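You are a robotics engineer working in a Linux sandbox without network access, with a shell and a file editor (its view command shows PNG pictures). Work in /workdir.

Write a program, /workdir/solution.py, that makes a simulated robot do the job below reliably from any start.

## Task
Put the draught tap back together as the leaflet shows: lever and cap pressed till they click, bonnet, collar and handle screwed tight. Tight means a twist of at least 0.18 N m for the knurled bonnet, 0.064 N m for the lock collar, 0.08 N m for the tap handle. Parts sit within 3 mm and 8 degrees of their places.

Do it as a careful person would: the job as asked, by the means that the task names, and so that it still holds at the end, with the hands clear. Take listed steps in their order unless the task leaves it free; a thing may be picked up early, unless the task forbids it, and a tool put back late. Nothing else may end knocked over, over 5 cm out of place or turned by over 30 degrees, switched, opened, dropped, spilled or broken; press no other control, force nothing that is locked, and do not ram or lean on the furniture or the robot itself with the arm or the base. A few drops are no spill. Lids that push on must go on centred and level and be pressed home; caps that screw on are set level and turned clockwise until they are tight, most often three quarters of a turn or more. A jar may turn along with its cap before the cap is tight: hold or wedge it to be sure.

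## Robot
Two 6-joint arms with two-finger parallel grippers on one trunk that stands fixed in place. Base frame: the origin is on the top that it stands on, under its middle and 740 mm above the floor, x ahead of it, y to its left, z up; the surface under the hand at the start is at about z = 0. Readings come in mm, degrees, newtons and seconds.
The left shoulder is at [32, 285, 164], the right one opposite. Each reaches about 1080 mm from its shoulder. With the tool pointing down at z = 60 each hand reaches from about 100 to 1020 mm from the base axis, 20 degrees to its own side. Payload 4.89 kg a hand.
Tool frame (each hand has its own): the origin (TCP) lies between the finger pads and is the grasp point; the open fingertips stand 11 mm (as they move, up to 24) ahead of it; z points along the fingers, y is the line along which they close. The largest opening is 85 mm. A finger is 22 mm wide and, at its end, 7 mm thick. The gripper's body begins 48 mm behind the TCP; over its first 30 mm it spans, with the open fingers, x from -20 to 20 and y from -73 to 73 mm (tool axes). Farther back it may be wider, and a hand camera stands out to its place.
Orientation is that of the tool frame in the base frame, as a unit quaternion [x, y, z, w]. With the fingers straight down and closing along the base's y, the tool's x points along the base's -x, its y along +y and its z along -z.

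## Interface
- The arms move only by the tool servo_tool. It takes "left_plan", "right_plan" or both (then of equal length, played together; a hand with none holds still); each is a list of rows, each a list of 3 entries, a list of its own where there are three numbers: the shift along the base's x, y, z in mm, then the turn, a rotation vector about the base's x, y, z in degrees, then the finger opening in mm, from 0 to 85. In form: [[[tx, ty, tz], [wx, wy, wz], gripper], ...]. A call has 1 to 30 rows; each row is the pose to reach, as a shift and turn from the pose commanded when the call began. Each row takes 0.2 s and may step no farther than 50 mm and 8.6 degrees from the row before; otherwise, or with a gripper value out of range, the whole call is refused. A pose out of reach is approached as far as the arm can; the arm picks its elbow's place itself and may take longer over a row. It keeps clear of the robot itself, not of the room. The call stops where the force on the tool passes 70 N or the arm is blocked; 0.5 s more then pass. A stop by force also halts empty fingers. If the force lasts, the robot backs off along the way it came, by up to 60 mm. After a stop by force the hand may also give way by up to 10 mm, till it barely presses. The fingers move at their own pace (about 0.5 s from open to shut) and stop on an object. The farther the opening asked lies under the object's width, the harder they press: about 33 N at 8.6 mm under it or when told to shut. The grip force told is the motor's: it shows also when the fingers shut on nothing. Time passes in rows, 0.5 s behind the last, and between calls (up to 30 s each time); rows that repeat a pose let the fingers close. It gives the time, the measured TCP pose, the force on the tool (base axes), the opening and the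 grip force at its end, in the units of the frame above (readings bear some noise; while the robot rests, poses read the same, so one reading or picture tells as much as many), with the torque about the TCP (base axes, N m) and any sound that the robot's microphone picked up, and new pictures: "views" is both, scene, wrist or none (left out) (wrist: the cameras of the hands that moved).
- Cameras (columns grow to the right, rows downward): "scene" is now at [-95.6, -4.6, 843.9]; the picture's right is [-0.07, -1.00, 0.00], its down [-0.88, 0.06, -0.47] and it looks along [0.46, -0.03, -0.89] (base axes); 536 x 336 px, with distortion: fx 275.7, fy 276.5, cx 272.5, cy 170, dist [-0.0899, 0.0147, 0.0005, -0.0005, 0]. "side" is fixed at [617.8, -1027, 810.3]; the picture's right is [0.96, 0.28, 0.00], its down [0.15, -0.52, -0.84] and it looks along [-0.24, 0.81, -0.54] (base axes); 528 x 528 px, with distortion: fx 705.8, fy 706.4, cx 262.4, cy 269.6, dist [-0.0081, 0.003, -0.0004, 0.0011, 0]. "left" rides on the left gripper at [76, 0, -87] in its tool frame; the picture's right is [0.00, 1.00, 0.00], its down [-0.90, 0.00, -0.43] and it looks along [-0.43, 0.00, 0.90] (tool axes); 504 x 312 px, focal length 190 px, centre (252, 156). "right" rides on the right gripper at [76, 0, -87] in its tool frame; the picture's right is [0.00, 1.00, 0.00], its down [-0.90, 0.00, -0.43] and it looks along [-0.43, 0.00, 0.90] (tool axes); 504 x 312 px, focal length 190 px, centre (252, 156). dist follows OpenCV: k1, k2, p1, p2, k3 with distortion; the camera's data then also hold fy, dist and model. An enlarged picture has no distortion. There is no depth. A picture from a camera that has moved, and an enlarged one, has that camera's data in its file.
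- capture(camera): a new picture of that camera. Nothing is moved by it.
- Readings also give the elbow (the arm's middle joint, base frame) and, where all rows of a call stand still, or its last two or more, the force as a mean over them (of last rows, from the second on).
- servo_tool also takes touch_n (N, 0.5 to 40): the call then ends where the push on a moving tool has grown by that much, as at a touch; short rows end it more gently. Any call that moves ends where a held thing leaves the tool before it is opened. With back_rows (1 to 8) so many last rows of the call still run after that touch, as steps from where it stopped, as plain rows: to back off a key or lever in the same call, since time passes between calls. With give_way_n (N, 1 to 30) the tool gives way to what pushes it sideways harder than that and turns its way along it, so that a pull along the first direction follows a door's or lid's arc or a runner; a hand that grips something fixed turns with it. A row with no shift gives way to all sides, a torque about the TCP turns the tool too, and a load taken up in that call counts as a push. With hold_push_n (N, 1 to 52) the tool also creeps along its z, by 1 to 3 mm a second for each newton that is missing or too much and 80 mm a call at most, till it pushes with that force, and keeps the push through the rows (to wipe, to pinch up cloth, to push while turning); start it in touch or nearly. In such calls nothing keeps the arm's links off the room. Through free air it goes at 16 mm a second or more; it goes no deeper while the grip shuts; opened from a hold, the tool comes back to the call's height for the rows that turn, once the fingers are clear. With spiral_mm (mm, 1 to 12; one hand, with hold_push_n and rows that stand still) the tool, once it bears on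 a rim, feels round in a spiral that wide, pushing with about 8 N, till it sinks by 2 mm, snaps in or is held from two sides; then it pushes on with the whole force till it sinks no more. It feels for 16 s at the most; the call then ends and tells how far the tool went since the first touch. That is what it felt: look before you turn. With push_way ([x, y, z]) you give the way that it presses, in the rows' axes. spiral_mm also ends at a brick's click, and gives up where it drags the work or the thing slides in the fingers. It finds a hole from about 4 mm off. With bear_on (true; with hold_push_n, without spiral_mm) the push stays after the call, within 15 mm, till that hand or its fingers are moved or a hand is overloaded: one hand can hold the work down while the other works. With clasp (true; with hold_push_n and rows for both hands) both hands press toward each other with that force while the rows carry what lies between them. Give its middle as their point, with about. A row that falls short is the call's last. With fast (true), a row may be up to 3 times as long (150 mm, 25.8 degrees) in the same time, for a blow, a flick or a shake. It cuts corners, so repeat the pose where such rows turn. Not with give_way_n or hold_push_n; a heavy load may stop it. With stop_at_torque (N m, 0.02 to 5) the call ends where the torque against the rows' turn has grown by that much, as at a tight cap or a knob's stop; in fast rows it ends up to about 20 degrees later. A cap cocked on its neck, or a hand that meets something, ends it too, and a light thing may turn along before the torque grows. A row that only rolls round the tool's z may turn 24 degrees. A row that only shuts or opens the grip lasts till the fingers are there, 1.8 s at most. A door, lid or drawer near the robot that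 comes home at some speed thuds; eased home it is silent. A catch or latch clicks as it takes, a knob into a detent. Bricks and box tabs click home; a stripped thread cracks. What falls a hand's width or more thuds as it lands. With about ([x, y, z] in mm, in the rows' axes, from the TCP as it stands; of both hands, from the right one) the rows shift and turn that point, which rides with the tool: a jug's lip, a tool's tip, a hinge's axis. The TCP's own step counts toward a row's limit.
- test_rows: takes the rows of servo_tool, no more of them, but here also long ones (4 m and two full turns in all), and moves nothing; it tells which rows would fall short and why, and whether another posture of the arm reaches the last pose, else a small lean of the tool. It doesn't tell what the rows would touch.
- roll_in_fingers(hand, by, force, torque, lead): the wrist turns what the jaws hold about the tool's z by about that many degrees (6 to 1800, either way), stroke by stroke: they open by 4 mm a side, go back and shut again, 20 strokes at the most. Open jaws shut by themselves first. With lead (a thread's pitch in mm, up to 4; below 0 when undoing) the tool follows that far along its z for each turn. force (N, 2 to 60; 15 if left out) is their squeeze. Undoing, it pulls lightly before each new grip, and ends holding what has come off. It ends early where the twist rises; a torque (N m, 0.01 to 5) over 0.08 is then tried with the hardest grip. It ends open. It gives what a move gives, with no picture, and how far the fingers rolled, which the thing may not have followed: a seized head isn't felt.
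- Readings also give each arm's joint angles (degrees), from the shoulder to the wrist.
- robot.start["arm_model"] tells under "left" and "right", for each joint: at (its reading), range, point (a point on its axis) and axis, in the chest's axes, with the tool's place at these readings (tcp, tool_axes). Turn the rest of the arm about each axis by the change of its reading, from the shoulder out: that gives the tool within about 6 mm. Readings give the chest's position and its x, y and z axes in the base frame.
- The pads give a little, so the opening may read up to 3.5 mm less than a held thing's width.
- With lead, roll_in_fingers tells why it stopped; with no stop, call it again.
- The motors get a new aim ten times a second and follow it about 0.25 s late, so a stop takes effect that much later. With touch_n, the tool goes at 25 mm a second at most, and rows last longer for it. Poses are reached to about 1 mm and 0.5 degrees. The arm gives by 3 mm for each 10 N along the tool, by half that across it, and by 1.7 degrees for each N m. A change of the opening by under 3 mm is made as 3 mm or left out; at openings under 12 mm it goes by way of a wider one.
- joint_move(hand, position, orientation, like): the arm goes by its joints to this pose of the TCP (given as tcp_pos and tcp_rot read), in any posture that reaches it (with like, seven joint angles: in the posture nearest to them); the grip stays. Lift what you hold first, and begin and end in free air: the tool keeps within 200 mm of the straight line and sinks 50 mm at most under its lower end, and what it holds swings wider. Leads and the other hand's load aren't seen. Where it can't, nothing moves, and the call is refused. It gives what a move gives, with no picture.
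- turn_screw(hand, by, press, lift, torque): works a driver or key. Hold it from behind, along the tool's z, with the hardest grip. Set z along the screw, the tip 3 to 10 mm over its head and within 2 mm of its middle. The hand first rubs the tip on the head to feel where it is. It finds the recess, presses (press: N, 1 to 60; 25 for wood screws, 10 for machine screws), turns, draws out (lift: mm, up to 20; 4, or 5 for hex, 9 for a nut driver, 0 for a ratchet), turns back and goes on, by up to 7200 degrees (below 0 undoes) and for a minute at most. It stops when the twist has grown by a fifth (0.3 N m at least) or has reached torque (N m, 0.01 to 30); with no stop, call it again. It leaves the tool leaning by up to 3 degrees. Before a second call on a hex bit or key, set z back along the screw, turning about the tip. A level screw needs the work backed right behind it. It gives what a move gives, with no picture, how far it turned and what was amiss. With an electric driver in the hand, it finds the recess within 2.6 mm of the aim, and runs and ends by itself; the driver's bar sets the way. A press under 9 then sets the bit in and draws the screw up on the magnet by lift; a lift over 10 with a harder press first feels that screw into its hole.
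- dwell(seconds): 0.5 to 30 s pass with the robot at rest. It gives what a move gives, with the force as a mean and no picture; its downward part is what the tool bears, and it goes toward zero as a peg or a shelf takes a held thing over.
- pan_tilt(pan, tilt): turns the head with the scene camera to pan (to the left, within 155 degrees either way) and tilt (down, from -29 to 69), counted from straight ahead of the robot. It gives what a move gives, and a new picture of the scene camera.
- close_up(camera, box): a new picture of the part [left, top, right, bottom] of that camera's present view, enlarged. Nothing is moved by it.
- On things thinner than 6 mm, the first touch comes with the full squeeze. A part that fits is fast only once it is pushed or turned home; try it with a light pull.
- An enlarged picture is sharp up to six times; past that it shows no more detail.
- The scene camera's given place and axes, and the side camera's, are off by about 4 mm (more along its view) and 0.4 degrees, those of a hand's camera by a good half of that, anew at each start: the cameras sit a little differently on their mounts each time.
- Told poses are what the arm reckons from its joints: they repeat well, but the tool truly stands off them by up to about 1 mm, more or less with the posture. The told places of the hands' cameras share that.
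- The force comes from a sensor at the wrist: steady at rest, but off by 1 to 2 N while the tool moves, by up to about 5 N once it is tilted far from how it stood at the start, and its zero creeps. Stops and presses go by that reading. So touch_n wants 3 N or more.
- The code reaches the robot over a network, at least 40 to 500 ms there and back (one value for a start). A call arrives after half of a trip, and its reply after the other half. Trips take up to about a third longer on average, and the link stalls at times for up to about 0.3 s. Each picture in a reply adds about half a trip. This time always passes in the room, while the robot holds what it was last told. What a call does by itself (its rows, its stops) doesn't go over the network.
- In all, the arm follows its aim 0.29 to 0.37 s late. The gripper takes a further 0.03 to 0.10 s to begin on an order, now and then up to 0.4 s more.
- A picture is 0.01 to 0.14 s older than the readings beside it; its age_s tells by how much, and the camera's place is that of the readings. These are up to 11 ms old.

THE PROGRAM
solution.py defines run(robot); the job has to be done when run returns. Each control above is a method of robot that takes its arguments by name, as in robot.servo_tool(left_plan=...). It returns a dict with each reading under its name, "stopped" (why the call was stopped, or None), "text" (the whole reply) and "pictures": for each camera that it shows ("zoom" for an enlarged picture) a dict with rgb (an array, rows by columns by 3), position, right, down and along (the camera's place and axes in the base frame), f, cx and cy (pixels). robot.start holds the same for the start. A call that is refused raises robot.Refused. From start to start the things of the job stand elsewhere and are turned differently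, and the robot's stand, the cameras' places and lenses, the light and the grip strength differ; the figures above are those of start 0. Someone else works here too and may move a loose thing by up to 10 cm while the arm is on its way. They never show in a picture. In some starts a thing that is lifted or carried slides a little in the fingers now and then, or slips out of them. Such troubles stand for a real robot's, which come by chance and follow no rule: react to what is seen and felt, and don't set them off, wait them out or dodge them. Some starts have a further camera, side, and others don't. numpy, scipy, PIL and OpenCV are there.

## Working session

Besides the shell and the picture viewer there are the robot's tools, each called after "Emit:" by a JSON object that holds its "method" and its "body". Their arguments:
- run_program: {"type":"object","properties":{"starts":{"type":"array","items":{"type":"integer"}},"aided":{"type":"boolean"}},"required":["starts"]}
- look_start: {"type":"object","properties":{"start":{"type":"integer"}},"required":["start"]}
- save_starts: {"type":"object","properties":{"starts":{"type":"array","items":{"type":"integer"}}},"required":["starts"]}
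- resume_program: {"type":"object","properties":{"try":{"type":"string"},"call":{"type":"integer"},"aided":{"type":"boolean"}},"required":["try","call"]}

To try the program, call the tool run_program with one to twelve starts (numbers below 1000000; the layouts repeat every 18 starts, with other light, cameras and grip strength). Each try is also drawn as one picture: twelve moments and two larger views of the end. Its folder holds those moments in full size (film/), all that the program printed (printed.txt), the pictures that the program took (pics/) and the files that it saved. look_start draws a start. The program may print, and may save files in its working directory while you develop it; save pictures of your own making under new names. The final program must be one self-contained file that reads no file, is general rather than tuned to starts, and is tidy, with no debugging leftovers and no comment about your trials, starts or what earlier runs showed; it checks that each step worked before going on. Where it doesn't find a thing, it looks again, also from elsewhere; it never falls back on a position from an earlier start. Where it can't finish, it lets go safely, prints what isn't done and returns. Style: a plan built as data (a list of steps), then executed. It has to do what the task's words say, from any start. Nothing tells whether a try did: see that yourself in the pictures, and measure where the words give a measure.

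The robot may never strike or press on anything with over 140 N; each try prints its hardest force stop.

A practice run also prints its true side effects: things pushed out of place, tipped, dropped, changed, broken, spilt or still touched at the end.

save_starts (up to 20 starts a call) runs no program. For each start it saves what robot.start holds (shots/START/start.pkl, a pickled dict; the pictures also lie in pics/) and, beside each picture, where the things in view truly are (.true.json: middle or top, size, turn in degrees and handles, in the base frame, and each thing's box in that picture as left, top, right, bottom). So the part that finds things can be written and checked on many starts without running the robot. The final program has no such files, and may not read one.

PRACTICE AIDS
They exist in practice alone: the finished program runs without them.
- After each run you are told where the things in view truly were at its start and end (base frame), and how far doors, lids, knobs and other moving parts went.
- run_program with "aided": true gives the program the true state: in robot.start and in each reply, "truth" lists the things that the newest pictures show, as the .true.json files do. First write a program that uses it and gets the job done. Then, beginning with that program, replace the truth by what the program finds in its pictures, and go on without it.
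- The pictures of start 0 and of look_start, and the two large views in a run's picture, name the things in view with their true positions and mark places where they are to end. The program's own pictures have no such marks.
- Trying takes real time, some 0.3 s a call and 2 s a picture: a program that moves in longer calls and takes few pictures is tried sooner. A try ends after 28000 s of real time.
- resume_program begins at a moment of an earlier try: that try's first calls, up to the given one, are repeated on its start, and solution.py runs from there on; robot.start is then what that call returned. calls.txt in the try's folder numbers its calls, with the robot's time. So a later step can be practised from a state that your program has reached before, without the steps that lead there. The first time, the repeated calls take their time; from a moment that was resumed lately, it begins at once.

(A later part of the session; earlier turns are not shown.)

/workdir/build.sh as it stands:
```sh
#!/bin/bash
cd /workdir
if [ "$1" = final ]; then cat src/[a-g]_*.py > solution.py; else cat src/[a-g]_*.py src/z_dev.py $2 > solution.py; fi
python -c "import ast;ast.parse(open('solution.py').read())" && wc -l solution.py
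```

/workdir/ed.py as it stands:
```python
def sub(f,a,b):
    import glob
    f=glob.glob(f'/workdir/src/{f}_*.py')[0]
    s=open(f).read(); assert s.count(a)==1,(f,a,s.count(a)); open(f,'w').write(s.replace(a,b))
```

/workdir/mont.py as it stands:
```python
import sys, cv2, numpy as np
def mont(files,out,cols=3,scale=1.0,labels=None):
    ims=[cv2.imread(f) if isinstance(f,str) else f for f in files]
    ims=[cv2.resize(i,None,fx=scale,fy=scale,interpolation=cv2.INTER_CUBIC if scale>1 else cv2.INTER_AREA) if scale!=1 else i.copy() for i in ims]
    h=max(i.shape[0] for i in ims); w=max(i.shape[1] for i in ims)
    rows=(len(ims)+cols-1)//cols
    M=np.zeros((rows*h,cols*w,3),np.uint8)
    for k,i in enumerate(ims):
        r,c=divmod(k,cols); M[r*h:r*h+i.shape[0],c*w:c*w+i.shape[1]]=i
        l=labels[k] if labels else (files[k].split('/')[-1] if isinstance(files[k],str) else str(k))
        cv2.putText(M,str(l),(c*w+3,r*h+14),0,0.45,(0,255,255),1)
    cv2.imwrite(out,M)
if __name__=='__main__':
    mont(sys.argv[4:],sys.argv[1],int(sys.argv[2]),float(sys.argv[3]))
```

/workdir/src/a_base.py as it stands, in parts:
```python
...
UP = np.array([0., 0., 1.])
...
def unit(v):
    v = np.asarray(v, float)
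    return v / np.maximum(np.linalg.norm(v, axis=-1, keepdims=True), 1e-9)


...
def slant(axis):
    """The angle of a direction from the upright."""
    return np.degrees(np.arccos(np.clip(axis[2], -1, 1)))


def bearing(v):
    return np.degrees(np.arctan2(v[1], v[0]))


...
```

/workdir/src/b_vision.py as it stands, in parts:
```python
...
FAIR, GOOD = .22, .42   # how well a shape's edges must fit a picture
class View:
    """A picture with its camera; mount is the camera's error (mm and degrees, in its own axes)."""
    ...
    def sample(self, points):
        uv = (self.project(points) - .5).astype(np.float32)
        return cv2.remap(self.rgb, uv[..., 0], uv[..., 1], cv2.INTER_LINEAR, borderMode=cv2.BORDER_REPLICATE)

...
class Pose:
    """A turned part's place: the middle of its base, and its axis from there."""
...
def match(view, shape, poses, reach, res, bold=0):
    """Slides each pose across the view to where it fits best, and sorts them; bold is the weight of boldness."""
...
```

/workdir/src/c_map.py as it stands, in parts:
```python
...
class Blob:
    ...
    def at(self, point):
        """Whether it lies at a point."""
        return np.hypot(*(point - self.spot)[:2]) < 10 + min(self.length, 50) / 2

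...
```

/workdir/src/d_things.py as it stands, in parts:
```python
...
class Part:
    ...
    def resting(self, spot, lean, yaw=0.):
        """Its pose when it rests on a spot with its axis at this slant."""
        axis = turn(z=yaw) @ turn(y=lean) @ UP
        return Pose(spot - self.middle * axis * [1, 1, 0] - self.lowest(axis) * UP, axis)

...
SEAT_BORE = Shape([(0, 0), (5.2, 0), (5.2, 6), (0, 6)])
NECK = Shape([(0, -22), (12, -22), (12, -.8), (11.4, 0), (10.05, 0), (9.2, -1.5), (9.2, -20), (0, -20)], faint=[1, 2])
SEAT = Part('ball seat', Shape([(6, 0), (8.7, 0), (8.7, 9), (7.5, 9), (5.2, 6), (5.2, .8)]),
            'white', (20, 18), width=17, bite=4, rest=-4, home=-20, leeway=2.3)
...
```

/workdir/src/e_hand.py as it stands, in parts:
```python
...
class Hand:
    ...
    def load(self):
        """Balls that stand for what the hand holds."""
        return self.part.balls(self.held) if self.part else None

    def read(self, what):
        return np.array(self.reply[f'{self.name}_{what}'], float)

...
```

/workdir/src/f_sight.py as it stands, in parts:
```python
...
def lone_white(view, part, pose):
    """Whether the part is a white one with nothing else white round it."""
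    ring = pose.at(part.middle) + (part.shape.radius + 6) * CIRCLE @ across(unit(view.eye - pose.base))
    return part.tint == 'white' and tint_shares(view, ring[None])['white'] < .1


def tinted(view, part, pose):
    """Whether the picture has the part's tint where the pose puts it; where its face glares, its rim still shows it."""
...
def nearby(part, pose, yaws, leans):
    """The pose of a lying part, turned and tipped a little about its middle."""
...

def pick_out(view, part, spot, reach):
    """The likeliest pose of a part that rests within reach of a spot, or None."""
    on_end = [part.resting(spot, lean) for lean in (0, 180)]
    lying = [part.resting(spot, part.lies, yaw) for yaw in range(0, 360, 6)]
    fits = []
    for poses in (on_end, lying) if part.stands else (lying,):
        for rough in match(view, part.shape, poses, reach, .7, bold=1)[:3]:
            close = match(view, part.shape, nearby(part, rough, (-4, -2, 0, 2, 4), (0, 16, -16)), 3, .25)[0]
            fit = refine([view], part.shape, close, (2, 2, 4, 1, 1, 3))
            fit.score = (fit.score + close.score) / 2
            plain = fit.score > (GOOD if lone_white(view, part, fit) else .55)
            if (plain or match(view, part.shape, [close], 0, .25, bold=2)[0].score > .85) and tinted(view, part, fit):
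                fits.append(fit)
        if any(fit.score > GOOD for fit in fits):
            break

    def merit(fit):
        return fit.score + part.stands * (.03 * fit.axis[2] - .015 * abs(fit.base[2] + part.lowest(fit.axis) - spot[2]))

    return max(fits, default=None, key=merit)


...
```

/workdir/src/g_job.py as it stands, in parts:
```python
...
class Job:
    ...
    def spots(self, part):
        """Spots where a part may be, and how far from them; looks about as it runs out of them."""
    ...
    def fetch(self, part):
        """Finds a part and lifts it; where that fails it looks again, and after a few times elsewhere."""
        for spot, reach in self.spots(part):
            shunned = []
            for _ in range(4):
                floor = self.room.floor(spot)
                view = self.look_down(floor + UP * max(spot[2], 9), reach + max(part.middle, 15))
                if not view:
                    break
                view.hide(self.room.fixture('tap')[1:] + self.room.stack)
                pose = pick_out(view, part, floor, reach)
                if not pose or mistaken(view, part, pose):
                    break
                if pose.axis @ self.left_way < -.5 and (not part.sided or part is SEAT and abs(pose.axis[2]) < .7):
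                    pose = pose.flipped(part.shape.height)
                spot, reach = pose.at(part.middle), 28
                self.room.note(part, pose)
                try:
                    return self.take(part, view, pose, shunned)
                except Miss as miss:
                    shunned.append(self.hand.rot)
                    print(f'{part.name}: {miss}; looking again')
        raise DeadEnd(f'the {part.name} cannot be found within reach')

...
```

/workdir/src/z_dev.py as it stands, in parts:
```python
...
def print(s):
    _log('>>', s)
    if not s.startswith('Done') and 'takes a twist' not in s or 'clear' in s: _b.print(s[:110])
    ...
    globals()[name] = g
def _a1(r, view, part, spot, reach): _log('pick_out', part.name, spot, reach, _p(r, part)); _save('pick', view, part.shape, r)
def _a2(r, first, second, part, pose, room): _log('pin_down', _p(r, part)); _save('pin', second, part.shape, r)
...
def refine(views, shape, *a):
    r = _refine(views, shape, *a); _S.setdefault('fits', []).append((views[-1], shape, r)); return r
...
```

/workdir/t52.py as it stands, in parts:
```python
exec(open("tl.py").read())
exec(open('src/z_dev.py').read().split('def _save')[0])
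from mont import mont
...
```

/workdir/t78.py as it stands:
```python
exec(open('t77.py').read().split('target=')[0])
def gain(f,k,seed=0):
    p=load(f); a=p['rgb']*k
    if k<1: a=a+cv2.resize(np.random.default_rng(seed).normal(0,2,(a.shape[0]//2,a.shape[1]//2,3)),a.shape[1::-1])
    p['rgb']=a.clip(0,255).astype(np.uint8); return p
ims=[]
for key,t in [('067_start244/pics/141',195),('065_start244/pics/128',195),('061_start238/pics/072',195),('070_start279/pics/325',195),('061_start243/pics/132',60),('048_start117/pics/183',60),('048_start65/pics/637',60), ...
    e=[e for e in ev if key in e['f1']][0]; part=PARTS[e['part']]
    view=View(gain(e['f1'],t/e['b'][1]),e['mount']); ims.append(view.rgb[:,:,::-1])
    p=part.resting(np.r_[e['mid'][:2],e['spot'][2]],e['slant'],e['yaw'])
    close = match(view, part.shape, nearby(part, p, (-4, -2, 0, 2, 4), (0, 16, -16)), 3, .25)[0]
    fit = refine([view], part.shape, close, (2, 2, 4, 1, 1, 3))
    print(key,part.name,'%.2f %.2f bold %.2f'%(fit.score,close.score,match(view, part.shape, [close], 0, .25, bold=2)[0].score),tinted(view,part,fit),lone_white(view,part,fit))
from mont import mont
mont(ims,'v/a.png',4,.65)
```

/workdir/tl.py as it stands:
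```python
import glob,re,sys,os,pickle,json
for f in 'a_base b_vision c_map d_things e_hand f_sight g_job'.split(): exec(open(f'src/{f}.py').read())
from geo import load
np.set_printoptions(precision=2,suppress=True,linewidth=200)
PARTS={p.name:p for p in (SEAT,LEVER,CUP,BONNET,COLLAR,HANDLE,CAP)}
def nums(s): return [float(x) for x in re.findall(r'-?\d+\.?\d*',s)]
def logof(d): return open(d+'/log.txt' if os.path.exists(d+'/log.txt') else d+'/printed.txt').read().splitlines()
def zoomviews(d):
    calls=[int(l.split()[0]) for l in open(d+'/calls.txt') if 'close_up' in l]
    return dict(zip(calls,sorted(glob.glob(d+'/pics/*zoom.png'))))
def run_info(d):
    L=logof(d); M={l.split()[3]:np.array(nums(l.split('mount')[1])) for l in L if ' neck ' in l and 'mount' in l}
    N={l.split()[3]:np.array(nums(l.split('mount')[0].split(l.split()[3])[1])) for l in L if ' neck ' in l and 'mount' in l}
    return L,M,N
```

View /workdir/v/a.png

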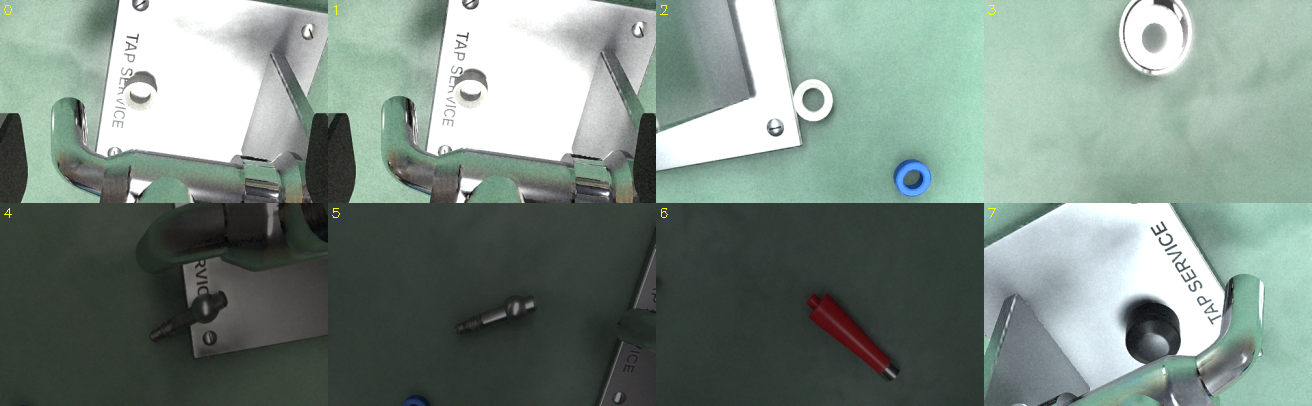

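```bash
cd /workdir && cat > t79.py <<'E'
exec(open('t78.py').read().split('ims=[]')[0])
for key,t in [('061_start243/pics/132',60),('048_start117/pics/183',60),('048_start65/pics/637',60)]:
    e=[e for e in ev if key in e['f1']][0]; part=PARTS[e['part']]; spot=e['spot']
    print(key,e['spot'],e['mid'],e['slant'],e['yaw'],e['reach'])
    for k in (1,t/e['b'][1]):
      view=View(gain(e['f1'],k),e['mount'])
      for poses in ([part.resting(spot, lean) for lean in (0, 180)],[part.resting(spot, part.lies, yaw) for yaw in range(0, 360, 6)])[not part.stands:]:
        for rough in match(view, part.shape, poses, e['reach'], .7, bold=1)[:3]:
            close = match(view, part.shape, nearby(part, rough, (-4, -2, 0, 2, 4), (0, 16, -16)), 3, .25)[0]
            fit = refine([view], part.shape, close, (2, 2, 4, 1, 1, 3))
            print('  %.2f'%k,fit.at(part.middle).round(),round(slant(fit.axis)),round(bearing(fit.axis)),'%.2f %.2f %.2f bold %.2f'%(rough.score,fit.score,close.score,match(view, part.shape, [close], 0, .25, bold=2)[0].score),tinted(view,part,fit))
E
python t79.py
```

```text
061_start243/pics/132 [281.34 -57.82  -0.8 ] [292.85 -62.    10.29] 113.2 -159.0 28
  1.00 [294. -62.   7.] 113 -160 0.53 0.44 0.38 bold 0.88 True
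  1.00 [294. -62.   7.] 113 -160 0.48 0.44 0.37 bold 0.89 True
  1.00 [295. -62.   4.] 81 -163 0.45 0.24 0.31 bold 0.84 True
  0.54 [294. -62.   7.] 113 -160 0.51 0.44 0.36 bold 0.84 True
  0.54 [294. -62.   7.] 113 -160 0.48 0.44 0.36 bold 0.83 True
  0.54 [295. -62.   5.] 81 -163 0.43 0.24 0.30 bold 0.79 True
048_start117/pics/183 [219.72 -39.8   -0.4 ] [219.41 -40.74   4.98] 97.0 -151.0 28
  1.00 [220. -38.   5.] 97 24 0.61 0.20 0.24 bold 0.85 True
  1.00 [221. -40.   5.] 97 -151 0.57 0.41 0.32 bold 1.06 True
  1.00 [221. -40.   5.] 97 31 0.57 0.20 0.23 bold 0.92 True
  0.54 [220. -38.   6.] 97 24 0.60 0.20 0.23 bold 0.80 True
  0.54 [220. -38.   6.] 97 24 0.56 0.20 0.25 bold 0.77 True
  0.54 [221. -40.   5.] 97 31 0.56 0.19 0.20 bold 0.84 True
048_start65/pics/637 [ 399.85 -319.97   -0.7 ] [ 404.95 -351.69   10.17] 87.5 89.0 28
  1.00 [ 405. -317.   47.] 180 25 0.48 0.18 0.18 bold 0.57 True
  1.00 [ 406. -315.   45.] 0 103 0.46 0.11 0.14 bold 0.49 True
  1.00 [ 405. -347.   10.] 71 88 0.69 0.23 0.48 bold 0.89 True
  1.00 [ 405. -348.    8.] 72 88 0.57 0.23 0.47 bold 0.89 True
  1.00 [ 405. -349.   14.] 107 -86 0.56 0.11 0.31 bold 0.73 True
  0.55 [ 405. -317.   47.] 180 31 0.45 0.21 0.17 bold 0.53 True
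  0.55 [ 405. -315.   47.] 0 10 0.44 0.15 0.16 bold 0.43 True
  0.55 [ 405. -347.    9.] 72 88 0.66 0.23 0.45 bold 0.82 True
  0.55 [ 405. -349.   13.] 106 -86 0.53 0.12 0.29 bold 0.67 True
  0.55 [ 405. -348.    9.] 72 88 0.53 0.23 0.44 bold 0.83 True
```

```bash
cd /workdir && python - <<'E'
from ed import sub
sub('f','''reach, .7, bold=1)[:3]:''','''reach, .7, bold=1)[:5]:''')
E
OMP_NUM_THREADS=1 python t77.py 62 40 2 "ball lever,bonnet"; OMP_NUM_THREADS=1 python t77.py 175 25 3; ./build.sh dev
```

```text
target 62.0 80 bad 5
   none 070_start274/pics/163 ball lever 97 0.42
   none 069_start274/pics/120 ball lever 97 0.39
   wrong 070_start279/pics/341 bonnet 90 0.52 1.8 0 1 0.35 0.36
   first flip 048_start109/pics/425 bonnet 180 0.51
   wrong 066_start241/pics/293 bonnet 0 0.57 1.6 0 0 0.51 0.44
target 175.0 175 bad 5
   wrong 065_start249/pics/069 ball seat 0 1.75 2.0 0 0 0.59 0.56
   wrong 069_start273/pics/073 ball seat 180 1.01 0.3 180 0 0.45 0.39
   none 069_start274/pics/120 ball lever 97 1.11
   none 060_start237/pics/116 ball lever 97 1.77
   wrong 067_start248/pics/549 cap 0 1.72 2.4 0 0 0.58 0.57
1622 solution.py
```

Emit:
{"method": "run_program", "body": {"starts": [285,286,287,288,289,290,291,292,293,294,295,296]}}

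```text
start 285: the program ran to its end; ended at 648 s after 357 calls; force stops 0; side effects: none; picture: runs/072_start285/film.png
truly, at the start (base frame, mm): ball seat middle [370.0, 54.0, 5.0], turned -28.0 degrees; bearing cup middle [243.0, 68.0, 5.0], turned -21.0 degrees; ball lever middle [222.0, 132.0, 6.0], turned -152.0 degrees; knurled bonnet middle [47.0, 97.0, 9.0], turned -170.0 degrees; lock collar middle [372.0, 167.0, 5.0], turned 63.0 degrees; tap handle middle [290.0, -250.0, 58.0], turned -82.0 degrees; handle cap middle [140.0, -44.0, 10.0], turned -99.0 degrees; tap leaflet middle [537.0, 62.0, 133.0], turned -93.0 degrees; drying board middle [286.0, -215.0, 14.0], turned -82.0 degrees
truly, at the end (base frame, mm): ball seat middle [225.0, -30.0, 103.0], turned -25.0 degrees; bearing cup middle [225.0, -30.0, 119.0], turned -39.0 degrees; ball lever middle [225.0, -30.0, 122.0], turned 41.0 degrees; knurled bonnet middle [225.0, -30.0, 118.0], turned -110.0 degrees; lock collar middle [225.0, -30.0, 134.0], turned -14.0 degrees; tap handle middle [225.0, -30.0, 186.0], turned -19.0 degrees; handle cap middle [225.0, -30.0, 236.0], turned -96.0 degrees
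Done: move the hands clear.

start 286: the program ran to its end; ended at 686 s after 388 calls; force stops 0; side effects: none; picture: runs/072_start286/film.png
truly, at the start (base frame, mm): ball seat middle [272.0, 210.0, 5.0], turned 16.0 degrees; bearing cup middle [423.0, -155.0, 5.0], turned -108.0 degrees; ball lever middle [183.0, -1.0, 6.0], turned 39.0 degrees; knurled bonnet middle [164.0, 195.0, 9.0], turned 62.0 degrees; lock collar middle [214.0, 414.0, 5.0], turned 174.0 degrees; tap handle middle [242.0, -152.0, 58.0], turned -92.0 degrees; handle cap middle [347.0, 22.0, 10.0], turned 23.0 degrees; tap leaflet middle [535.0, 127.0, 133.0], turned -85.0 degrees; drying board middle [244.0, -117.0, 14.0], turned -92.0 degrees
truly, at the end (base frame, mm): ball seat middle [225.0, 70.0, 104.0], turned -1.0 degrees; bearing cup middle [225.0, 70.0, 119.0], turned -109.0 degrees; ball lever middle [225.0, 70.0, 122.0], turned 109.0 degrees; knurled bonnet middle [225.0, 70.0, 118.0], turned 179.0 degrees; lock collar middle [225.0, 70.0, 134.0], turned 13.0 degrees; tap handle middle [225.0, 70.0, 186.0], turned -37.0 degrees; handle cap middle [225.0, 70.0, 236.0], turned 19.0 degrees; tap leaflet middle [535.0, 127.0, 133.0], turned -85.0 degrees
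Done: move the hands clear.

start 287: the program ran to its end; ended at 782 s after 394 calls; force stops 0; side effects: none; picture: runs/072_start287/film.png
truly, at the start (base frame, mm): ball seat middle [107.0, -2.0, 5.0], turned 156.0 degrees; bearing cup middle [390.0, -151.0, 5.0], turned -157.0 degrees; ball lever middle [475.0, -319.0, 6.0], turned -118.0 degrees; knurled bonnet middle [462.0, -86.0, 9.0], turned 11.0 degrees; lock collar middle [325.0, 22.0, 5.0], turned -34.0 degrees; tap handle middle [359.0, -368.0, 58.0], turned -62.0 degrees; handle cap middle [326.0, -195.0, 10.0], turned -103.0 degrees; tap leaflet middle [635.0, -61.0, 133.0], turned -90.0 degrees; drying board middle [343.0, -337.0, 14.0], turned -62.0 degrees
truly, at the end (base frame, mm): ball seat middle [325.0, -80.0, 104.0], turned -175.0 degrees; bearing cup middle [325.0, -80.0, 119.0], turned 177.0 degrees; ball lever middle [325.0, -80.0, 122.0], turned -98.0 degrees; knurled bonnet middle [325.0, -80.0, 118.0], turned 123.0 degrees; lock collar middle [325.0, -80.0, 134.0], turned 30.0 degrees; tap handle middle [325.0, -80.0, 186.0], turned 1.0 degrees; handle cap middle [325.0, -80.0, 236.0], turned -98.0 degrees; drying board middle [343.0, -337.0, 14.0], turned -62.0 degrees
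Done: move the hands clear.

start 288: the program ran to its end; ended at 614 s after 374 calls; force stops 0; side effects: none; picture: runs/072_start288/film.png
truly, at the start (base frame, mm): ball seat middle [161.0, 24.0, 5.0], turned -77.0 degrees; bearing cup middle [277.0, -256.0, 5.0], turned -168.0 degrees; ball lever middle [352.0, -132.0, 6.0], turned -60.0 degrees; knurled bonnet middle [400.0, 40.0, 9.0], turned -94.0 degrees; lock collar middle [475.0, 87.0, 5.0], turned -102.0 degrees; tap handle middle [525.0, -262.0, 58.0], turned -52.0 degrees; handle cap middle [157.0, -164.0, 10.0], turned -43.0 degrees; tap leaflet middle [618.0, 80.0, 133.0], turned -95.0 degrees; drying board middle [503.0, -235.0, 14.0], turned -52.0 degrees
truly, at the end (base frame, mm): ball seat middle [325.0, -30.0, 103.0], turned -82.0 degrees; bearing cup middle [325.0, -30.0, 119.0], turned 151.0 degrees; knurled bonnet middle [325.0, -30.0, 118.0], turned 83.0 degrees; lock collar middle [325.0, -30.0, 134.0], turned -175.0 degrees; tap handle middle [325.0, -30.0, 186.0], turned 18.0 degrees; handle cap middle [325.0, -30.0, 236.0], turned -49.0 degrees; drying board middle [503.0, -235.0, 14.0], turned -52.0 degrees
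Done: move the hands clear.

start 289: the program ran to its end; ended at 759 s after 393 calls; force stops 0; side effects: none; picture: runs/072_start289/film.png
truly, at the start (base frame, mm): ball seat middle [196.0, 117.0, 5.0], turned 62.0 degrees; bearing cup middle [184.0, -139.0, 5.0], turned 170.0 degrees; ball lever middle [361.0, -133.0, 16.0], turned 177.0 degrees; knurled bonnet middle [163.0, 219.0, 9.0], turned -81.0 degrees; lock collar middle [292.0, 168.0, 5.0], turned -37.0 degrees; tap handle middle [324.0, -164.0, 58.0], turned -115.0 degrees; handle cap middle [388.0, 78.0, 10.0], turned 176.0 degrees; tap leaflet middle [542.0, 116.0, 133.0], turned -90.0 degrees; drying board middle [339.0, -132.0, 14.0], turned -115.0 degrees
truly, at the end (base frame, mm): ball seat middle [275.0, 70.0, 103.0], turned 63.0 degrees; bearing cup middle [275.0, 70.0, 119.0], turned 141.0 degrees; ball lever middle [275.0, 70.0, 122.0], turned 79.0 degrees; knurled bonnet middle [275.0, 70.0, 118.0], turned 111.0 degrees; lock collar middle [275.0, 70.0, 134.0], turned -176.0 degrees; tap handle middle [275.0, 70.0, 186.0], turned -64.0 degrees; handle cap middle [275.0, 70.0, 236.0], turned 168.0 degrees; tap leaflet middle [542.0, 116.0, 133.0], turned -90.0 degrees
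Done: move the hands clear.

start 290: the program ran to its end; ended at 730 s after 375 calls; force stops 0; side effects: none; picture: runs/072_start290/film.png
truly, at the start (base frame, mm): ball seat middle [141.0, -116.0, 5.0], turned -34.0 degrees; bearing cup middle [262.0, -139.0, 5.0], turned -28.0 degrees; ball lever middle [204.0, -158.0, 6.0], turned -53.0 degrees; knurled bonnet middle [208.0, 43.0, 9.0], turned 18.0 degrees; lock collar middle [468.0, 68.0, 5.0], turned 57.0 degrees; tap handle middle [396.0, -290.0, 58.0], turned -102.0 degrees; handle cap middle [476.0, -39.0, 10.0], turned 35.0 degrees; tap leaflet middle [623.0, -149.0, 133.0], turned -87.0 degrees; drying board middle [404.0, -256.0, 14.0], turned -102.0 degrees
truly, at the end (base frame, mm): ball seat middle [325.0, -30.0, 103.0], turned -37.0 degrees; bearing cup middle [325.0, -30.0, 119.0], turned -65.0 degrees; ball lever middle [325.0, -30.0, 122.0], turned -111.0 degrees; knurled bonnet middle [325.0, -30.0, 118.0], turned 121.0 degrees; lock collar middle [325.0, -30.0, 134.0], turned -1.0 degrees; tap handle middle [325.0, -30.0, 186.0], turned 27.0 degrees; handle cap middle [325.0, -30.0, 236.0], turned 29.0 degrees; drying board middle [404.0, -256.0, 14.0], turned -102.0 degrees; tap leaflet middle [623.0, -149.0, 133.0], turned -87.0 degrees
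ball lever: it slipped out of the fingers; looking for it
Done: move the hands clear.

start 291: the program ran to its end; ended at 683 s after 376 calls; force stops 0; side effects: none; picture: runs/072_start291/film.png
truly, at the start (base frame, mm): ball seat middle [179.0, 209.0, 5.0], turned 141.0 degrees; bearing cup middle [188.0, -27.0, 5.0], turned -35.0 degrees; ball lever middle [264.0, 142.0, 6.0], turned -87.0 degrees; knurled bonnet middle [-30.0, 160.0, 9.0], turned 137.0 degrees; lock collar middle [324.0, 216.0, 5.0], turned -63.0 degrees; tap handle middle [214.0, -172.0, 58.0], turned -72.0 degrees; handle cap middle [49.0, -115.0, 10.0], turned -50.0 degrees; tap leaflet middle [524.0, 142.0, 133.0], turned -94.0 degrees; drying board middle [203.0, -139.0, 14.0], turned -72.0 degrees
truly, at the end (base frame, mm): ball seat middle [225.0, 70.0, 104.0], turned 55.0 degrees; bearing cup middle [224.0, 70.0, 119.0], turned -73.0 degrees; ball lever middle [225.0, 70.0, 122.0], turned 28.0 degrees; knurled bonnet middle [225.0, 70.0, 118.0], turned 11.0 degrees; lock collar middle [225.0, 70.0, 134.0], turned -137.0 degrees; tap handle middle [225.0, 70.0, 186.0], turned -16.0 degrees; handle cap middle [225.0, 70.0, 236.0], turned -54.0 degrees; tap leaflet middle [524.0, 142.0, 133.0], turned -94.0 degrees
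Done: move the hands clear.

start 292: the program ran to its end; ended at 652 s after 373 calls; force stops 0; side effects: none; picture: runs/072_start292/film.png
truly, at the start (base frame, mm): ball seat middle [409.0, -15.0, 5.0], turned 137.0 degrees; bearing cup middle [451.0, -60.0, 5.0], turned 111.0 degrees; ball lever middle [419.0, 155.0, 6.0], turned 123.0 degrees; knurled bonnet middle [131.0, 135.0, 9.0], turned 56.0 degrees; lock collar middle [318.0, 186.0, 5.0], turned 80.0 degrees; tap handle middle [409.0, -197.0, 58.0], turned -100.0 degrees; handle cap middle [223.0, 62.0, 10.0], turned -129.0 degrees; tap leaflet middle [609.0, 48.0, 133.0], turned -80.0 degrees; drying board middle [415.0, -163.0, 14.0], turned -100.0 degrees
truly, at the end (base frame, mm): ball seat middle [325.0, 20.0, 103.0], turned 139.0 degrees; bearing cup middle [325.0, 20.0, 119.0], turned 97.0 degrees; ball lever middle [325.0, 20.0, 122.0], turned 15.0 degrees; knurled bonnet middle [325.0, 20.0, 118.0], turned 180.0 degrees; lock collar middle [325.0, 20.0, 134.0], turned 71.0 degrees; tap handle middle [325.0, 20.0, 186.0], turned -39.0 degrees; handle cap middle [325.0, 20.0, 236.0], turned -110.0 degrees
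cap: the cap is no longer as it was seen; looking again
Done: move the hands clear.

start 293: the program ran to its end; ended at 643 s after 365 calls; force stops 0; side effects: none; picture: runs/072_start293/film.png
truly, at the start (base frame, mm): ball seat middle [342.0, -112.0, 5.0], turned 93.0 degrees; bearing cup middle [297.0, -204.0, 5.0], turned -170.0 degrees; ball lever middle [245.0, -306.0, 6.0], turned -94.0 degrees; knurled bonnet middle [422.0, 303.0, 9.0], turned 134.0 degrees; lock collar middle [339.0, 351.0, 5.0], turned 175.0 degrees; tap handle middle [438.0, -173.0, 58.0], turned -86.0 degrees; handle cap middle [181.0, -59.0, 10.0], turned -97.0 degrees; drying board middle [436.0, -138.0, 14.0], turned -86.0 degrees; tap leaflet middle [593.0, -17.0, 133.0], turned -89.0 degrees
truly, at the end (base frame, mm): ball seat middle [325.0, 20.0, 103.0], turned 91.0 degrees; bearing cup middle [325.0, 21.0, 119.0], turned -180.0 degrees; ball lever middle [325.0, 20.0, 122.0], turned 155.0 degrees; knurled bonnet middle [325.0, 20.0, 118.0], turned -88.0 degrees; lock collar middle [325.0, 20.0, 134.0], turned 155.0 degrees; tap handle middle [325.0, 20.0, 186.0], turned -36.0 degrees; handle cap middle [325.0, 20.0, 236.0], turned -114.0 degrees
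ball lever: the ball lever is no longer as it was seen; looking again
Done: move the hands clear.

start 294: the program ran to its end; ended at 631 s after 355 calls; force stops 0; side effects: none; picture: runs/072_start294/film.png
truly, at the start (base frame, mm): ball seat middle [475.0, 141.0, 5.0], turned -137.0 degrees; bearing cup middle [432.0, 96.0, 5.0], turned 75.0 degrees; ball lever middle [222.0, 24.0, 6.0], turned -26.0 degrees; knurled bonnet middle [270.0, 174.0, 9.0], turned -126.0 degrees; lock collar middle [170.0, -47.0, 5.0], turned -147.0 degrees; tap handle middle [365.0, -119.0, 58.0], turned -101.0 degrees; handle cap middle [324.0, 188.0, 10.0], turned 174.0 degrees; tap leaflet middle [630.0, -22.0, 133.0], turned -83.0 degrees; drying board middle [371.0, -85.0, 14.0], turned -101.0 degrees
truly, at the end (base frame, mm): ball seat middle [325.0, 70.0, 103.0], turned -138.0 degrees; bearing cup middle [325.0, 70.0, 119.0], turned 44.0 degrees; ball lever middle [325.0, 70.0, 122.0], turned 90.0 degrees; knurled bonnet middle [325.0, 70.0, 118.0], turned 81.0 degrees; lock collar middle [325.0, 70.0, 134.0], turned -136.0 degrees; tap handle middle [325.0, 70.0, 186.0], turned -54.0 degrees; handle cap middle [325.0, 70.0, 236.0], turned 168.0 degrees
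Done: move the hands clear.

start 295: the program ran to its end; ended at 638 s after 352 calls; force stops 0; side effects: none; picture: runs/072_start295/film.png
truly, at the start (base frame, mm): ball seat middle [390.0, 223.0, 5.0], turned 80.0 degrees; bearing cup middle [435.0, -30.0, 5.0], turned 120.0 degrees; ball lever middle [175.0, -119.0, 6.0], turned -102.0 degrees; knurled bonnet middle [188.0, 50.0, 9.0], turned 158.0 degrees; lock collar middle [482.0, -15.0, 5.0], turned 84.0 degrees; tap handle middle [416.0, -209.0, 58.0], turned -87.0 degrees; handle cap middle [304.0, -186.0, 10.0], turned 33.0 degrees; tap leaflet middle [637.0, 20.0, 133.0], turned -98.0 degrees; drying board middle [415.0, -174.0, 14.0], turned -87.0 degrees
truly, at the end (base frame, mm): ball seat middle [325.0, 20.0, 103.0], turned 67.0 degrees; bearing cup middle [325.0, 20.0, 119.0], turned 95.0 degrees; ball lever middle [325.0, 20.0, 122.0], turned 111.0 degrees; knurled bonnet middle [325.0, 20.0, 118.0], turned 12.0 degrees; lock collar middle [325.0, 20.0, 134.0], turned 95.0 degrees; tap handle middle [325.0, 20.0, 186.0], turned -33.0 degrees; handle cap middle [325.0, 20.0, 236.0], turned 32.0 degrees
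ball lever: it slipped out of the fingers; looking for it
Done: move the hands clear.

start 296: the program ran to its end; ended at 665 s after 327 calls; force stops 0; side effects: none; picture: runs/072_start296/film.png
truly, at the start (base frame, mm): ball seat middle [470.0, -95.0, 5.0], turned 111.0 degrees; bearing cup middle [480.0, -21.0, 5.0], turned 117.0 degrees; ball lever middle [197.0, -58.0, 6.0], turned -90.0 degrees; knurled bonnet middle [332.0, -120.0, 9.0], turned 11.0 degrees; lock collar middle [235.0, 28.0, 5.0], turned 13.0 degrees; tap handle middle [392.0, -276.0, 58.0], turned -123.0 degrees; handle cap middle [312.0, -256.0, 10.0], turned -100.0 degrees; tap leaflet middle [613.0, 58.0, 133.0], turned -90.0 degrees; drying board middle [411.0, -247.0, 14.0], turned -123.0 degrees
truly, at the end (base frame, mm): ball seat middle [325.0, -30.0, 103.0], turned 107.0 degrees; bearing cup middle [325.0, -30.0, 119.0], turned 80.0 degrees; ball lever middle [325.0, -30.0, 122.0], turned -36.0 degrees; knurled bonnet middle [325.0, -30.0, 118.0], turned -106.0 degrees; lock collar middle [325.0, -30.0, 134.0], turned -61.0 degrees; tap handle middle [325.0, -30.0, 186.0], turned -2.0 degrees; handle cap middle [325.0, -30.0, 236.0], turned -102.0 degrees; drying board middle [411.0, -247.0, 14.0], turned -123.0 degrees
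Done: move the hands clear.
```

```bash
cd /workdir && python t76.py >/dev/null && cat > t80.py <<'E'
exec(open('tl.py').read())
from multiprocessing import Pool
ev=pickle.load(open('t76.pkl','rb'))
name=sys.argv[1]; part=PARTS[name]
jobs=[(e['f1'],e['spot'],e['reach'],e['mid'],e['yaw'],e['mount']) for e in ev if e['part']==name]
for d in sorted(glob.glob('runs/0[4-7][0-9]_*')):
    if not os.path.exists(d+'/log.txt') or int(d[5:8])<48: continue
    z=None
    for l in logof(d):
        m=re.search(r'pick_out ([a-z ]+) (\[.*\]) (\d+) None',l)
        if m and m.group(3)!='8' and m.group(1)==name:
            z=z or zoomviews(d); c=int(l[1:].split()[0])
            if c in z: jobs.append((z[c],np.array(nums(m.group(2))),int(m.group(3)),None,0,np.zeros(6)))
def f(j):
    view=View(load(j[0]),j[5]); spot=j[1]; out=[]
    for poses in ([part.resting(spot, lean) for lean in (0, 180)],[part.resting(spot, part.lies, yaw) for yaw in range(0, 360, 6)])[not part.stands:]:
      for k,rough in enumerate(match(view, part.shape, poses, j[2], .7, bold=1)[:8]):
        close = match(view, part.shape, nearby(part, rough, (-4, -2, 0, 2, 4), (0, 16, -16)), 3, .25)[0]
        fit = refine([view], part.shape, close, (2, 2, 4, 1, 1, 3))
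        ok=j[3] is not None and np.hypot(*(fit.at(part.middle)-j[3])[:2])<6 and (abs(fit.axis[2])>.7 or abs((bearing(fit.axis)-j[4]+180)%360-180)<10)
        if tinted(view,part,fit): out.append((round((fit.score+close.score)/2,2),round(match(view, part.shape, [close], 0, .25, bold=2)[0].score,2),k,ok))
    return j[0][5:-9],j[3] is not None,out
with Pool(2) as P: R=P.map(f,jobs)
pickle.dump(R,open('t80.pkl','wb'))
T=[(max([o for o in r[2] if o[3]],key=lambda o:o[1],default=(0,0,9,0))[:2],min([o[2] for o in r[2] if o[3]],default=9),r[0]) for r in R if r[1]]
print('true',len(T),'lowest bold',sorted(T,key=lambda t:t[0][1])[:10]); print('ranks',np.bincount([t[1] for t in T]))
F=[(max(r[2],default=(0,0))[:2],r[0]) for r in R if not r[1]]
print('none views',len(F),sorted(F,reverse=True)[:16])
E
time OMP_NUM_THREADS=1 python t80.py "ball lever"
```

```text
true 166 lowest bold [((0.35, 0.87), 0, '069_start274/pics/120'), ((0.33, 0.87), 0, '070_start274/pics/163'), ((0.4, 0.89), 0, '061_start243/pics/132'), ((0.44, 0.91), 0, '060_start225/pics/158'), ((0.23, 0.91), 0, '061_start238/pics/121'), ((0.32, 0.91), 0, '071_start273/pics/171'), ((0.25, 0.93), 0, '060_start237/pics/116'), ((0.37, 0.93), 1, '066_start241/pics/211'), ((0.34, 0.94), 0, '059_start220/pics/120'), ((0.34, 0.94), 0, '060_start224/pics/097')]
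ranks [155  11]
none views 56 [((0.32, 0.77), '069_start279/pics/109'), ((0.3, 0.31), '051_start201/pics/170'), ((0.28, 0.56), '061_start243/pics/119'), ((0.27, 0.81), '060_start225/pics/101'), ((0.27, 0.62), '066_start241/pics/177'), ((0.27, 0.55), '057_start219/pics/190'), ((0.27, 0.52), '071_start273/pics/140'), ((0.26, 0.57), '059_start95/pics/102'), ((0.25, 0.78), '061_start239/pics/101'), ((0.25, 0.68), '072_start293/pics/099'), ((0.25, 0.56), '058_start95/pics/103'), ((0.23, 0.64), '066_start244/pics/194'), ((0.23, 0.54), '069_start279/pics/101'), ((0.23, 0.46), '072_start293/pics/118'), ((0.23, 0.37), '061_start243/pics/101'), ((0.23, 0.34), '066_start244/pics/201')]
real	5m7.669s
user	9m47.838s
sys	0m13.923s
```

```bash
cd /workdir && python - <<'E'
from ed import sub
sub('f','''def pick_out(view, part, spot, reach):
    """The likeliest pose of a part that rests within reach of a spot, or None."""
''','''def pick_out(view, part, spot, reach, favour=0.):
    """The likeliest pose of a part that rests within reach of a spot, or None; favour lets fainter ones pass."""
''')
sub('f','''            plain = fit.score > (GOOD if lone_white(view, part, fit) else .55)
            if (plain or match(view, part.shape, [close], 0, .25, bold=2)[0].score > .85) and tinted(view, part, fit):
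''','''            sharp = fit.score + favour > (GOOD if lone_white(view, part, fit) else .55)
            bold = match(view, part.shape, [close], 0, .25, bold=2)[0].score + favour > .85
            if (sharp or bold) and tinted(view, part, fit):
''')
sub('g','''        """Finds a part and lifts it; where that fails it looks again, and after a few times elsewhere."""
        for spot, reach in self.spots(part):
''','''        """Finds a part and lifts it; where that fails it looks again, then elsewhere, then all over less strictly."""
        for favour, (spot, reach) in ((favour, area) for favour in (0, .15) for area in self.spots(part)):
''')
sub('g','''pose = pick_out(view, part, floor, reach)''','''pose = pick_out(view, part, floor, reach, favour)''')
s=open('src/z_dev.py').read()
s=s.replace("def _a1(r, view, part, spot, reach):","def _a1(r, view, part, spot, reach, *a):")
open('src/z_dev.py','w').write(s)
E
cat > t81.py <<'E'
exec(open('tl.py').read())
from multiprocessing import Pool
def gain(f,target):
    p=load(f)
    if target is None: return p
    k=target; a=p['rgb']*k
    if k<1: a=a+cv2.resize(np.random.default_rng(0).normal(0,2,(a.shape[0]//2,a.shape[1]//2,3)),a.shape[1::-1])
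    p['rgb']=a.clip(0,255).astype(np.uint8); return p
ev=pickle.load(open('t76.pkl','rb'))
def f(d):
    L,M,N=run_info(d); z=zoomviews(d); out=[]
    if len(N)<2: return out
    B={h:np.median([e['b'][1] for e in ev if e['d']==d and e['mount'][0]==M[h][0]] or [np.nan]) for h in M}
    hand=None; part=None; c0=0
    for i,l in enumerate(L):
        c=int(l[1:].split()[0])
        if ' neck ' in l and 'mount' in l:
            h=l.split()[3]; cs=[k for k in z if c0<k<=c and k>9][-6:]; c0=c
            for t in (None,175,70):
                if t and np.isnan(B[h]): continue
                vs=[View(gain(z[k],t and t/B[h]),M[h]) for k in cs]; n=N[h]
                s0=match(vs[0],NECK,[Pose(n,UP)],28,.2)[0]
                fits=sorted(refine([v],NECK,Pose(n,UP),(1,1,1,.1,.1,.1)).score for v in vs)
                out.append(('neck first',t,d[5:],s0.score if np.linalg.norm(s0.base-n)<3 else -1)); out.append(('neck 4th',t,d[5:],fits[-4]))
        m=re.search(r'pick_out ([a-z ]+) \[.*\] (\d+) mid',l)
        if m and m.group(2)!='8': part=PARTS[m.group(1)]
        if ' took ' in l: hand=l.split()[3]
        if 'on_tap' in l and 'None' not in l.split('true')[0].split('(')[0] and c in z and hand:
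            n=N[hand]
            for t in (None,175,70):
                v=View(gain(z[c],t and t/B[hand]),M[hand])
                poses=[Pose(n+UP*q,UP) for q in np.arange(part.home-3.5,part.rest+8,1.5)]
                if part is SEAT: s=match(v,SEAT_BORE,poses,1,.1)[0].score
                else:
                    fit=max((refine([v],part.shape,p,(.15,.15,2,.3,.3,.3)) for p in poses[:6]),key=lambda q:q.score); s=fit.score if fit.base[2]-n[2]<part.home+3 else -fit.score
                out.append((part.name,t,d[5:],s))
    return out
D=[d for d in sorted(glob.glob('runs/0[5-7][0-9]_*')) if os.path.exists(d+'/log.txt') and int(d[5:8]) in (57,60,61,69,71,72)]
with Pool(2) as P: R=sum(P.map(f,D,1),[])
pickle.dump(R,open('t81.pkl','wb'))
for name in dict.fromkeys(r[0] for r in R):
    for t in (None,175,70):
        x=sorted((round(r[3],2),r[2][9:]) for r in R if r[0]==name and r[1]==t); print(name,t,len(x),'median',x[len(x)//2][0],x[:5])
E
time OMP_NUM_THREADS=1 python t81.py 2>&1 | grep -v Warn
```

```text
neck first None 110 median 0.67 [(0.54, '273'), (0.54, '273'), (0.6, '238'), (0.6, '265'), (0.61, '233')]
neck first 175 100 median 0.63 [(0.53, '289'), (0.54, '273'), (0.54, '273'), (0.55, '230'), (0.55, '238')]
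neck first 70 100 median 0.66 [(0.52, '273'), (0.53, '273'), (0.58, '238'), (0.58, '265'), (0.6, '289')]
neck 4th None 110 median 0.59 [(0.45, '273'), (0.46, '273'), (0.49, '295'), (0.5, '233'), (0.5, '238')]
neck 4th 175 100 median 0.59 [(0.42, '295'), (0.45, '232'), (0.45, '238'), (0.45, '273'), (0.46, '273')]
neck 4th 70 100 median 0.58 [(0.44, '273'), (0.44, '273'), (0.48, '295'), (0.49, '233'), (0.49, '238')]
ball lever None 53 median 0.47 [(0.31, '273'), (0.32, '233'), (0.32, '240'), (0.32, '246'), (0.37, '238')]
ball lever 175 53 median 0.47 [(0.31, '240'), (0.31, '273'), (0.32, '233'), (0.32, '246'), (0.36, '287')]
ball lever 70 53 median 0.46 [(0.31, '273'), (0.32, '233'), (0.33, '240'), (0.33, '246'), (0.36, '237')]
bearing cup None 51 median 0.46 [(0.28, '223'), (0.31, '248'), (0.32, '217'), (0.32, '222'), (0.33, '290')]
bearing cup 175 51 median 0.46 [(0.29, '223'), (0.32, '248'), (0.33, '217'), (0.34, '222'), (0.34, '290')]
bearing cup 70 51 median 0.45 [(0.28, '223'), (0.3, '248'), (0.32, '290'), (0.33, '217'), (0.33, '222')]
bonnet None 51 median 0.56 [(0.46, '238'), (0.48, '237'), (0.49, '221'), (0.5, '287'), (0.51, '223')]
bonnet 175 51 median 0.56 [(0.46, '238'), (0.47, '237'), (0.49, '221'), (0.49, '287'), (0.51, '223')]
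bonnet 70 51 median 0.55 [(0.46, '238'), (0.48, '237'), (0.49, '221'), (0.49, '287'), (0.5, '265')]
lock collar None 51 median 0.62 [(0.48, '221'), (0.53, '238'), (0.55, '220'), (0.55, '292'), (0.56, '233')]
lock collar 175 51 median 0.63 [(0.49, '221'), (0.53, '238'), (0.55, '220'), (0.56, '233'), (0.56, '288')]
lock collar 70 51 median 0.61 [(0.47, '221'), (0.52, '238'), (0.53, '220'), (0.54, '233'), (0.54, '292')]
handle None 51 median 0.49 [(0.4, '265'), (0.4, '295'), (0.43, '224'), (0.44, '222'), (0.45, '230')]
handle 175 51 median 0.5 [(0.4, '265'), (0.42, '295'), (0.44, '224'), (0.45, '222'), (0.45, '233')]
handle 70 51 median 0.47 [(0.39, '265'), (0.4, '295'), (0.42, '224'), (0.43, '233'), (0.44, '222')]
cap None 51 median 0.59 [(0.51, '238'), (0.52, '229'), (0.52, '232'), (0.54, '264'), (0.55, '227')]
cap 175 51 median 0.61 [(0.52, '238'), (0.53, '229'), (0.53, '232'), (0.54, '264'), (0.56, '227')]
cap 70 51 median 0.59 [(0.51, '238'), (0.52, '229'), (0.53, '232'), (0.54, '264'), (0.55, '233')]
ball seat None 6 median 0.68 [(0.65, '279'), (0.67, '262'), (0.68, '264'), (0.68, '265'), (0.68, '273')]
ball seat 175 6 median 0.69 [(0.65, '279'), (0.67, '262'), (0.68, '273'), (0.69, '264'), (0.69, '265')]
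ball seat 70 6 median 0.67 [(0.62, '279'), (0.64, '262'), (0.65, '273'), (0.67, '264'), (0.67, '265')]
real	2m41.461s
user	5m11.002s
sys	0m4.773s
```

```bash
cd /workdir && grep -h "bearing cup" runs/070_start274/log.txt runs/070_start261/log.txt runs/070_start263/log.txt | cut -c1-140; grep -h -A12 "dropped bearing cup" runs/070_start274/log.txt runs/070_start261/log.txt | grep "set on\|on_tap\|push\|pin_down" | cut -c1-150; python - <<'E'
exec(open('tl.py').read())
from mont import mont
ev=pickle.load(open('t76.pkl','rb'))
E=[e for e in ev if e['part']=='bearing cup' and e['d'][5:] in ('070_start274','070_start261','070_start263')]
ims=[]
for e in E:
    v=View(load(e['f2']),e['mount']); n=unit(v.eye-e['mid']); a=unit(np.cross(UP,n)); b=np.cross(n,a); t=np.linspace(-13,13,330)
    g=e['mid']+t[None,:,None]*a-t[:,None,None]*b; im=v.sample(g)[:,:,::-1]; ims.append((255*(im/255.)**.7).astype(np.uint8))
mont(ims,'v/a.png',4,1,labels=[e['f2'][9:-9] for e in E])
E
```

```text
[160 t258] pick_out bearing cup [450.91 -59.3   -0.2 ] 28 mid [450.45 -60.22   5.4 ] slant 0.3 yaw 66 score 0.67
[173 t278] dropped bearing cup -55 [370. 320. 122.] (array([313., 265.,   5.]), 180, 122.0)
[176 t282] pick_out bearing cup [370.   319.94  -0.2 ] 28 None
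[183 t296] pick_out bearing cup [ 416.95 -163.68    9.8 ] 62 None
[193 t313] pick_out bearing cup [311.51 265.06  -0.2 ] 28 mid [312.76 264.2    5.31] slant 0.2 yaw -115 score 0.68
[211 t340] >> Done: put on the bearing cup.
[166 t335] pick_out bearing cup [ 181.71 -105.97   -0.9 ] 28 mid [ 180.06 -106.03    5.33] slant 0.3 yaw 20 score 0.70
[169 t342] >> bearing cup: the bearing cup is no longer as it was seen; looking again
[172 t346] pick_out bearing cup [ 180.06 -106.03   -0.9 ] 28 None
[175 t352] pick_out bearing cup [ 446.67 -214.81    9.1 ] 62 None
[182 t370] pick_out bearing cup [139.09 -38.75  -0.9 ] 28 mid [136.85 -37.73   4.9 ] slant 0.2 yaw 56 score 0.69
[195 t395] dropped bearing cup 55 [ 340. -320.  137.] (array([ 341., -238.,    5.]), 180, -57.0)
[198 t402] pick_out bearing cup [ 339.94 -319.88   -0.9 ] 28 None
[201 t407] pick_out bearing cup [ 446.67 -214.81    9.1 ] 62 None
[207 t417] pick_out bearing cup [ 340.89 -238.24   -0.9 ] 28 mid [ 340.78 -237.79    4.77] slant 0.4 yaw 21 score 0.70
[225 t453] >> Done: put on the bearing cup.
[214 t343] pick_out bearing cup [ 306.69 -297.8    -0.9 ] 28 mid [ 310.73 -306.1     4.72] slant 0.3 yaw 63 score 0.71
[227 t362] dropped bearing cup 55 [ 400. -320.  125.] (array([ 408., -168.,    5.]), 180, -165.0)
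[230 t367] pick_out bearing cup [ 400.18 -320.06   -0.9 ] 28 None
[233 t370] pick_out bearing cup [ 312.38 -130.36    9.1 ] 62 None
[239 t378] pick_out bearing cup [ 407.79 -167.73   -0.9 ] 28 mid [ 407.38 -167.77    4.88] slant 0.3 yaw 12 score 0.72
[257 t405] >> Done: put on the bearing cup.
[196 t318] pin_down mid [312.66 264.16   4.45] slant 0.0 yaw -32 score 0.70
[205 t334]   push 4 False h -0.63  F [0.  0.3 0.9] Tz 0.01 w 17.1 gf 31.0
[206 t336]   push 3.5 True h -3.23  F [0.4 0.8 1.3] Tz 0.02 w 17.1 gf 30.8
[206 t336] set on -3.23 (rest -3.0) off [ 0.43 -0.18] F [0.4 0.8 1.3] Tz 0.02 w 17.1 gf 30.8
[210 t423] pin_down mid [ 340.78 -238.3     4.2 ] slant 0.0 yaw 12 score 0.66
[219 t444]   push 4 False h -0.76  F [0.1 0.  0.5] Tz 0.00 w 16.8 gf 28.1
[220 t447]   push 3.5 True h -3.16  F [0.3 0.  0.9] Tz 0.01 w 16.8 gf 27.5
[220 t447] set on -3.16 (rest -3.0) off [-0.18 -0.2 ] F [0.3 0.  0.9] Tz 0.01 w 16.8 gf 27.5
```

View /workdir/v/a.png

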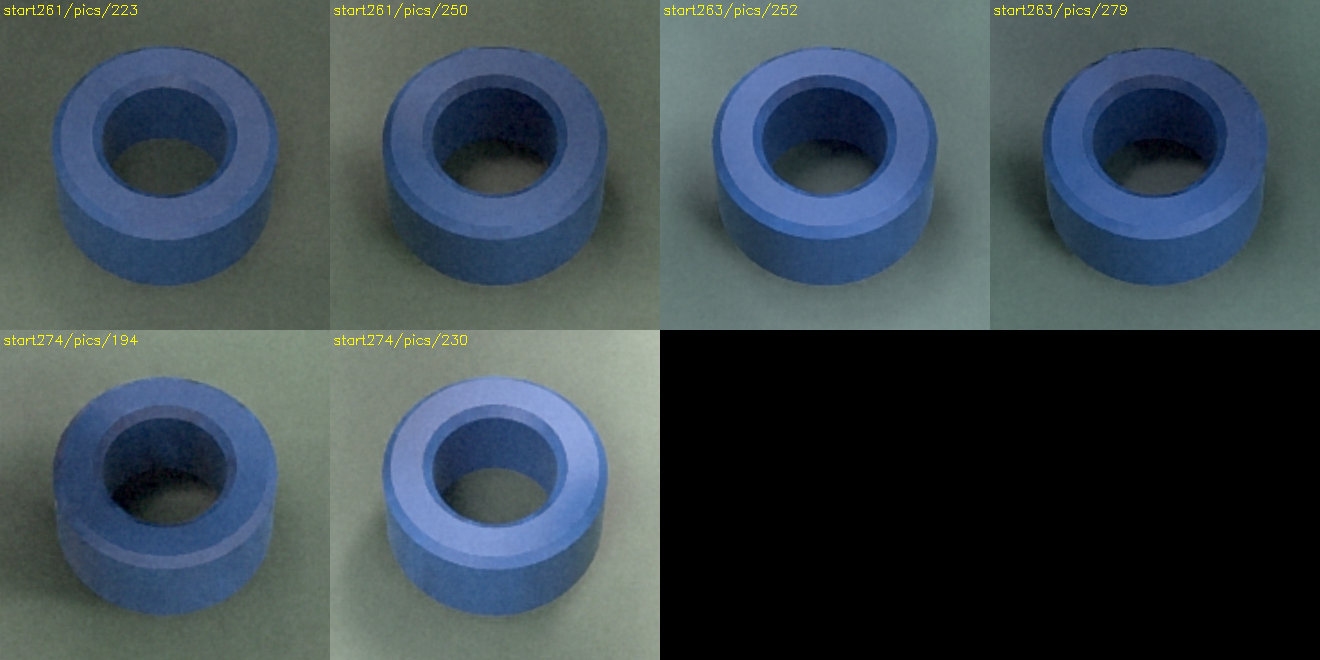

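```bash
cd /workdir && ./build.sh dev
```

```text
1623 solution.py
```

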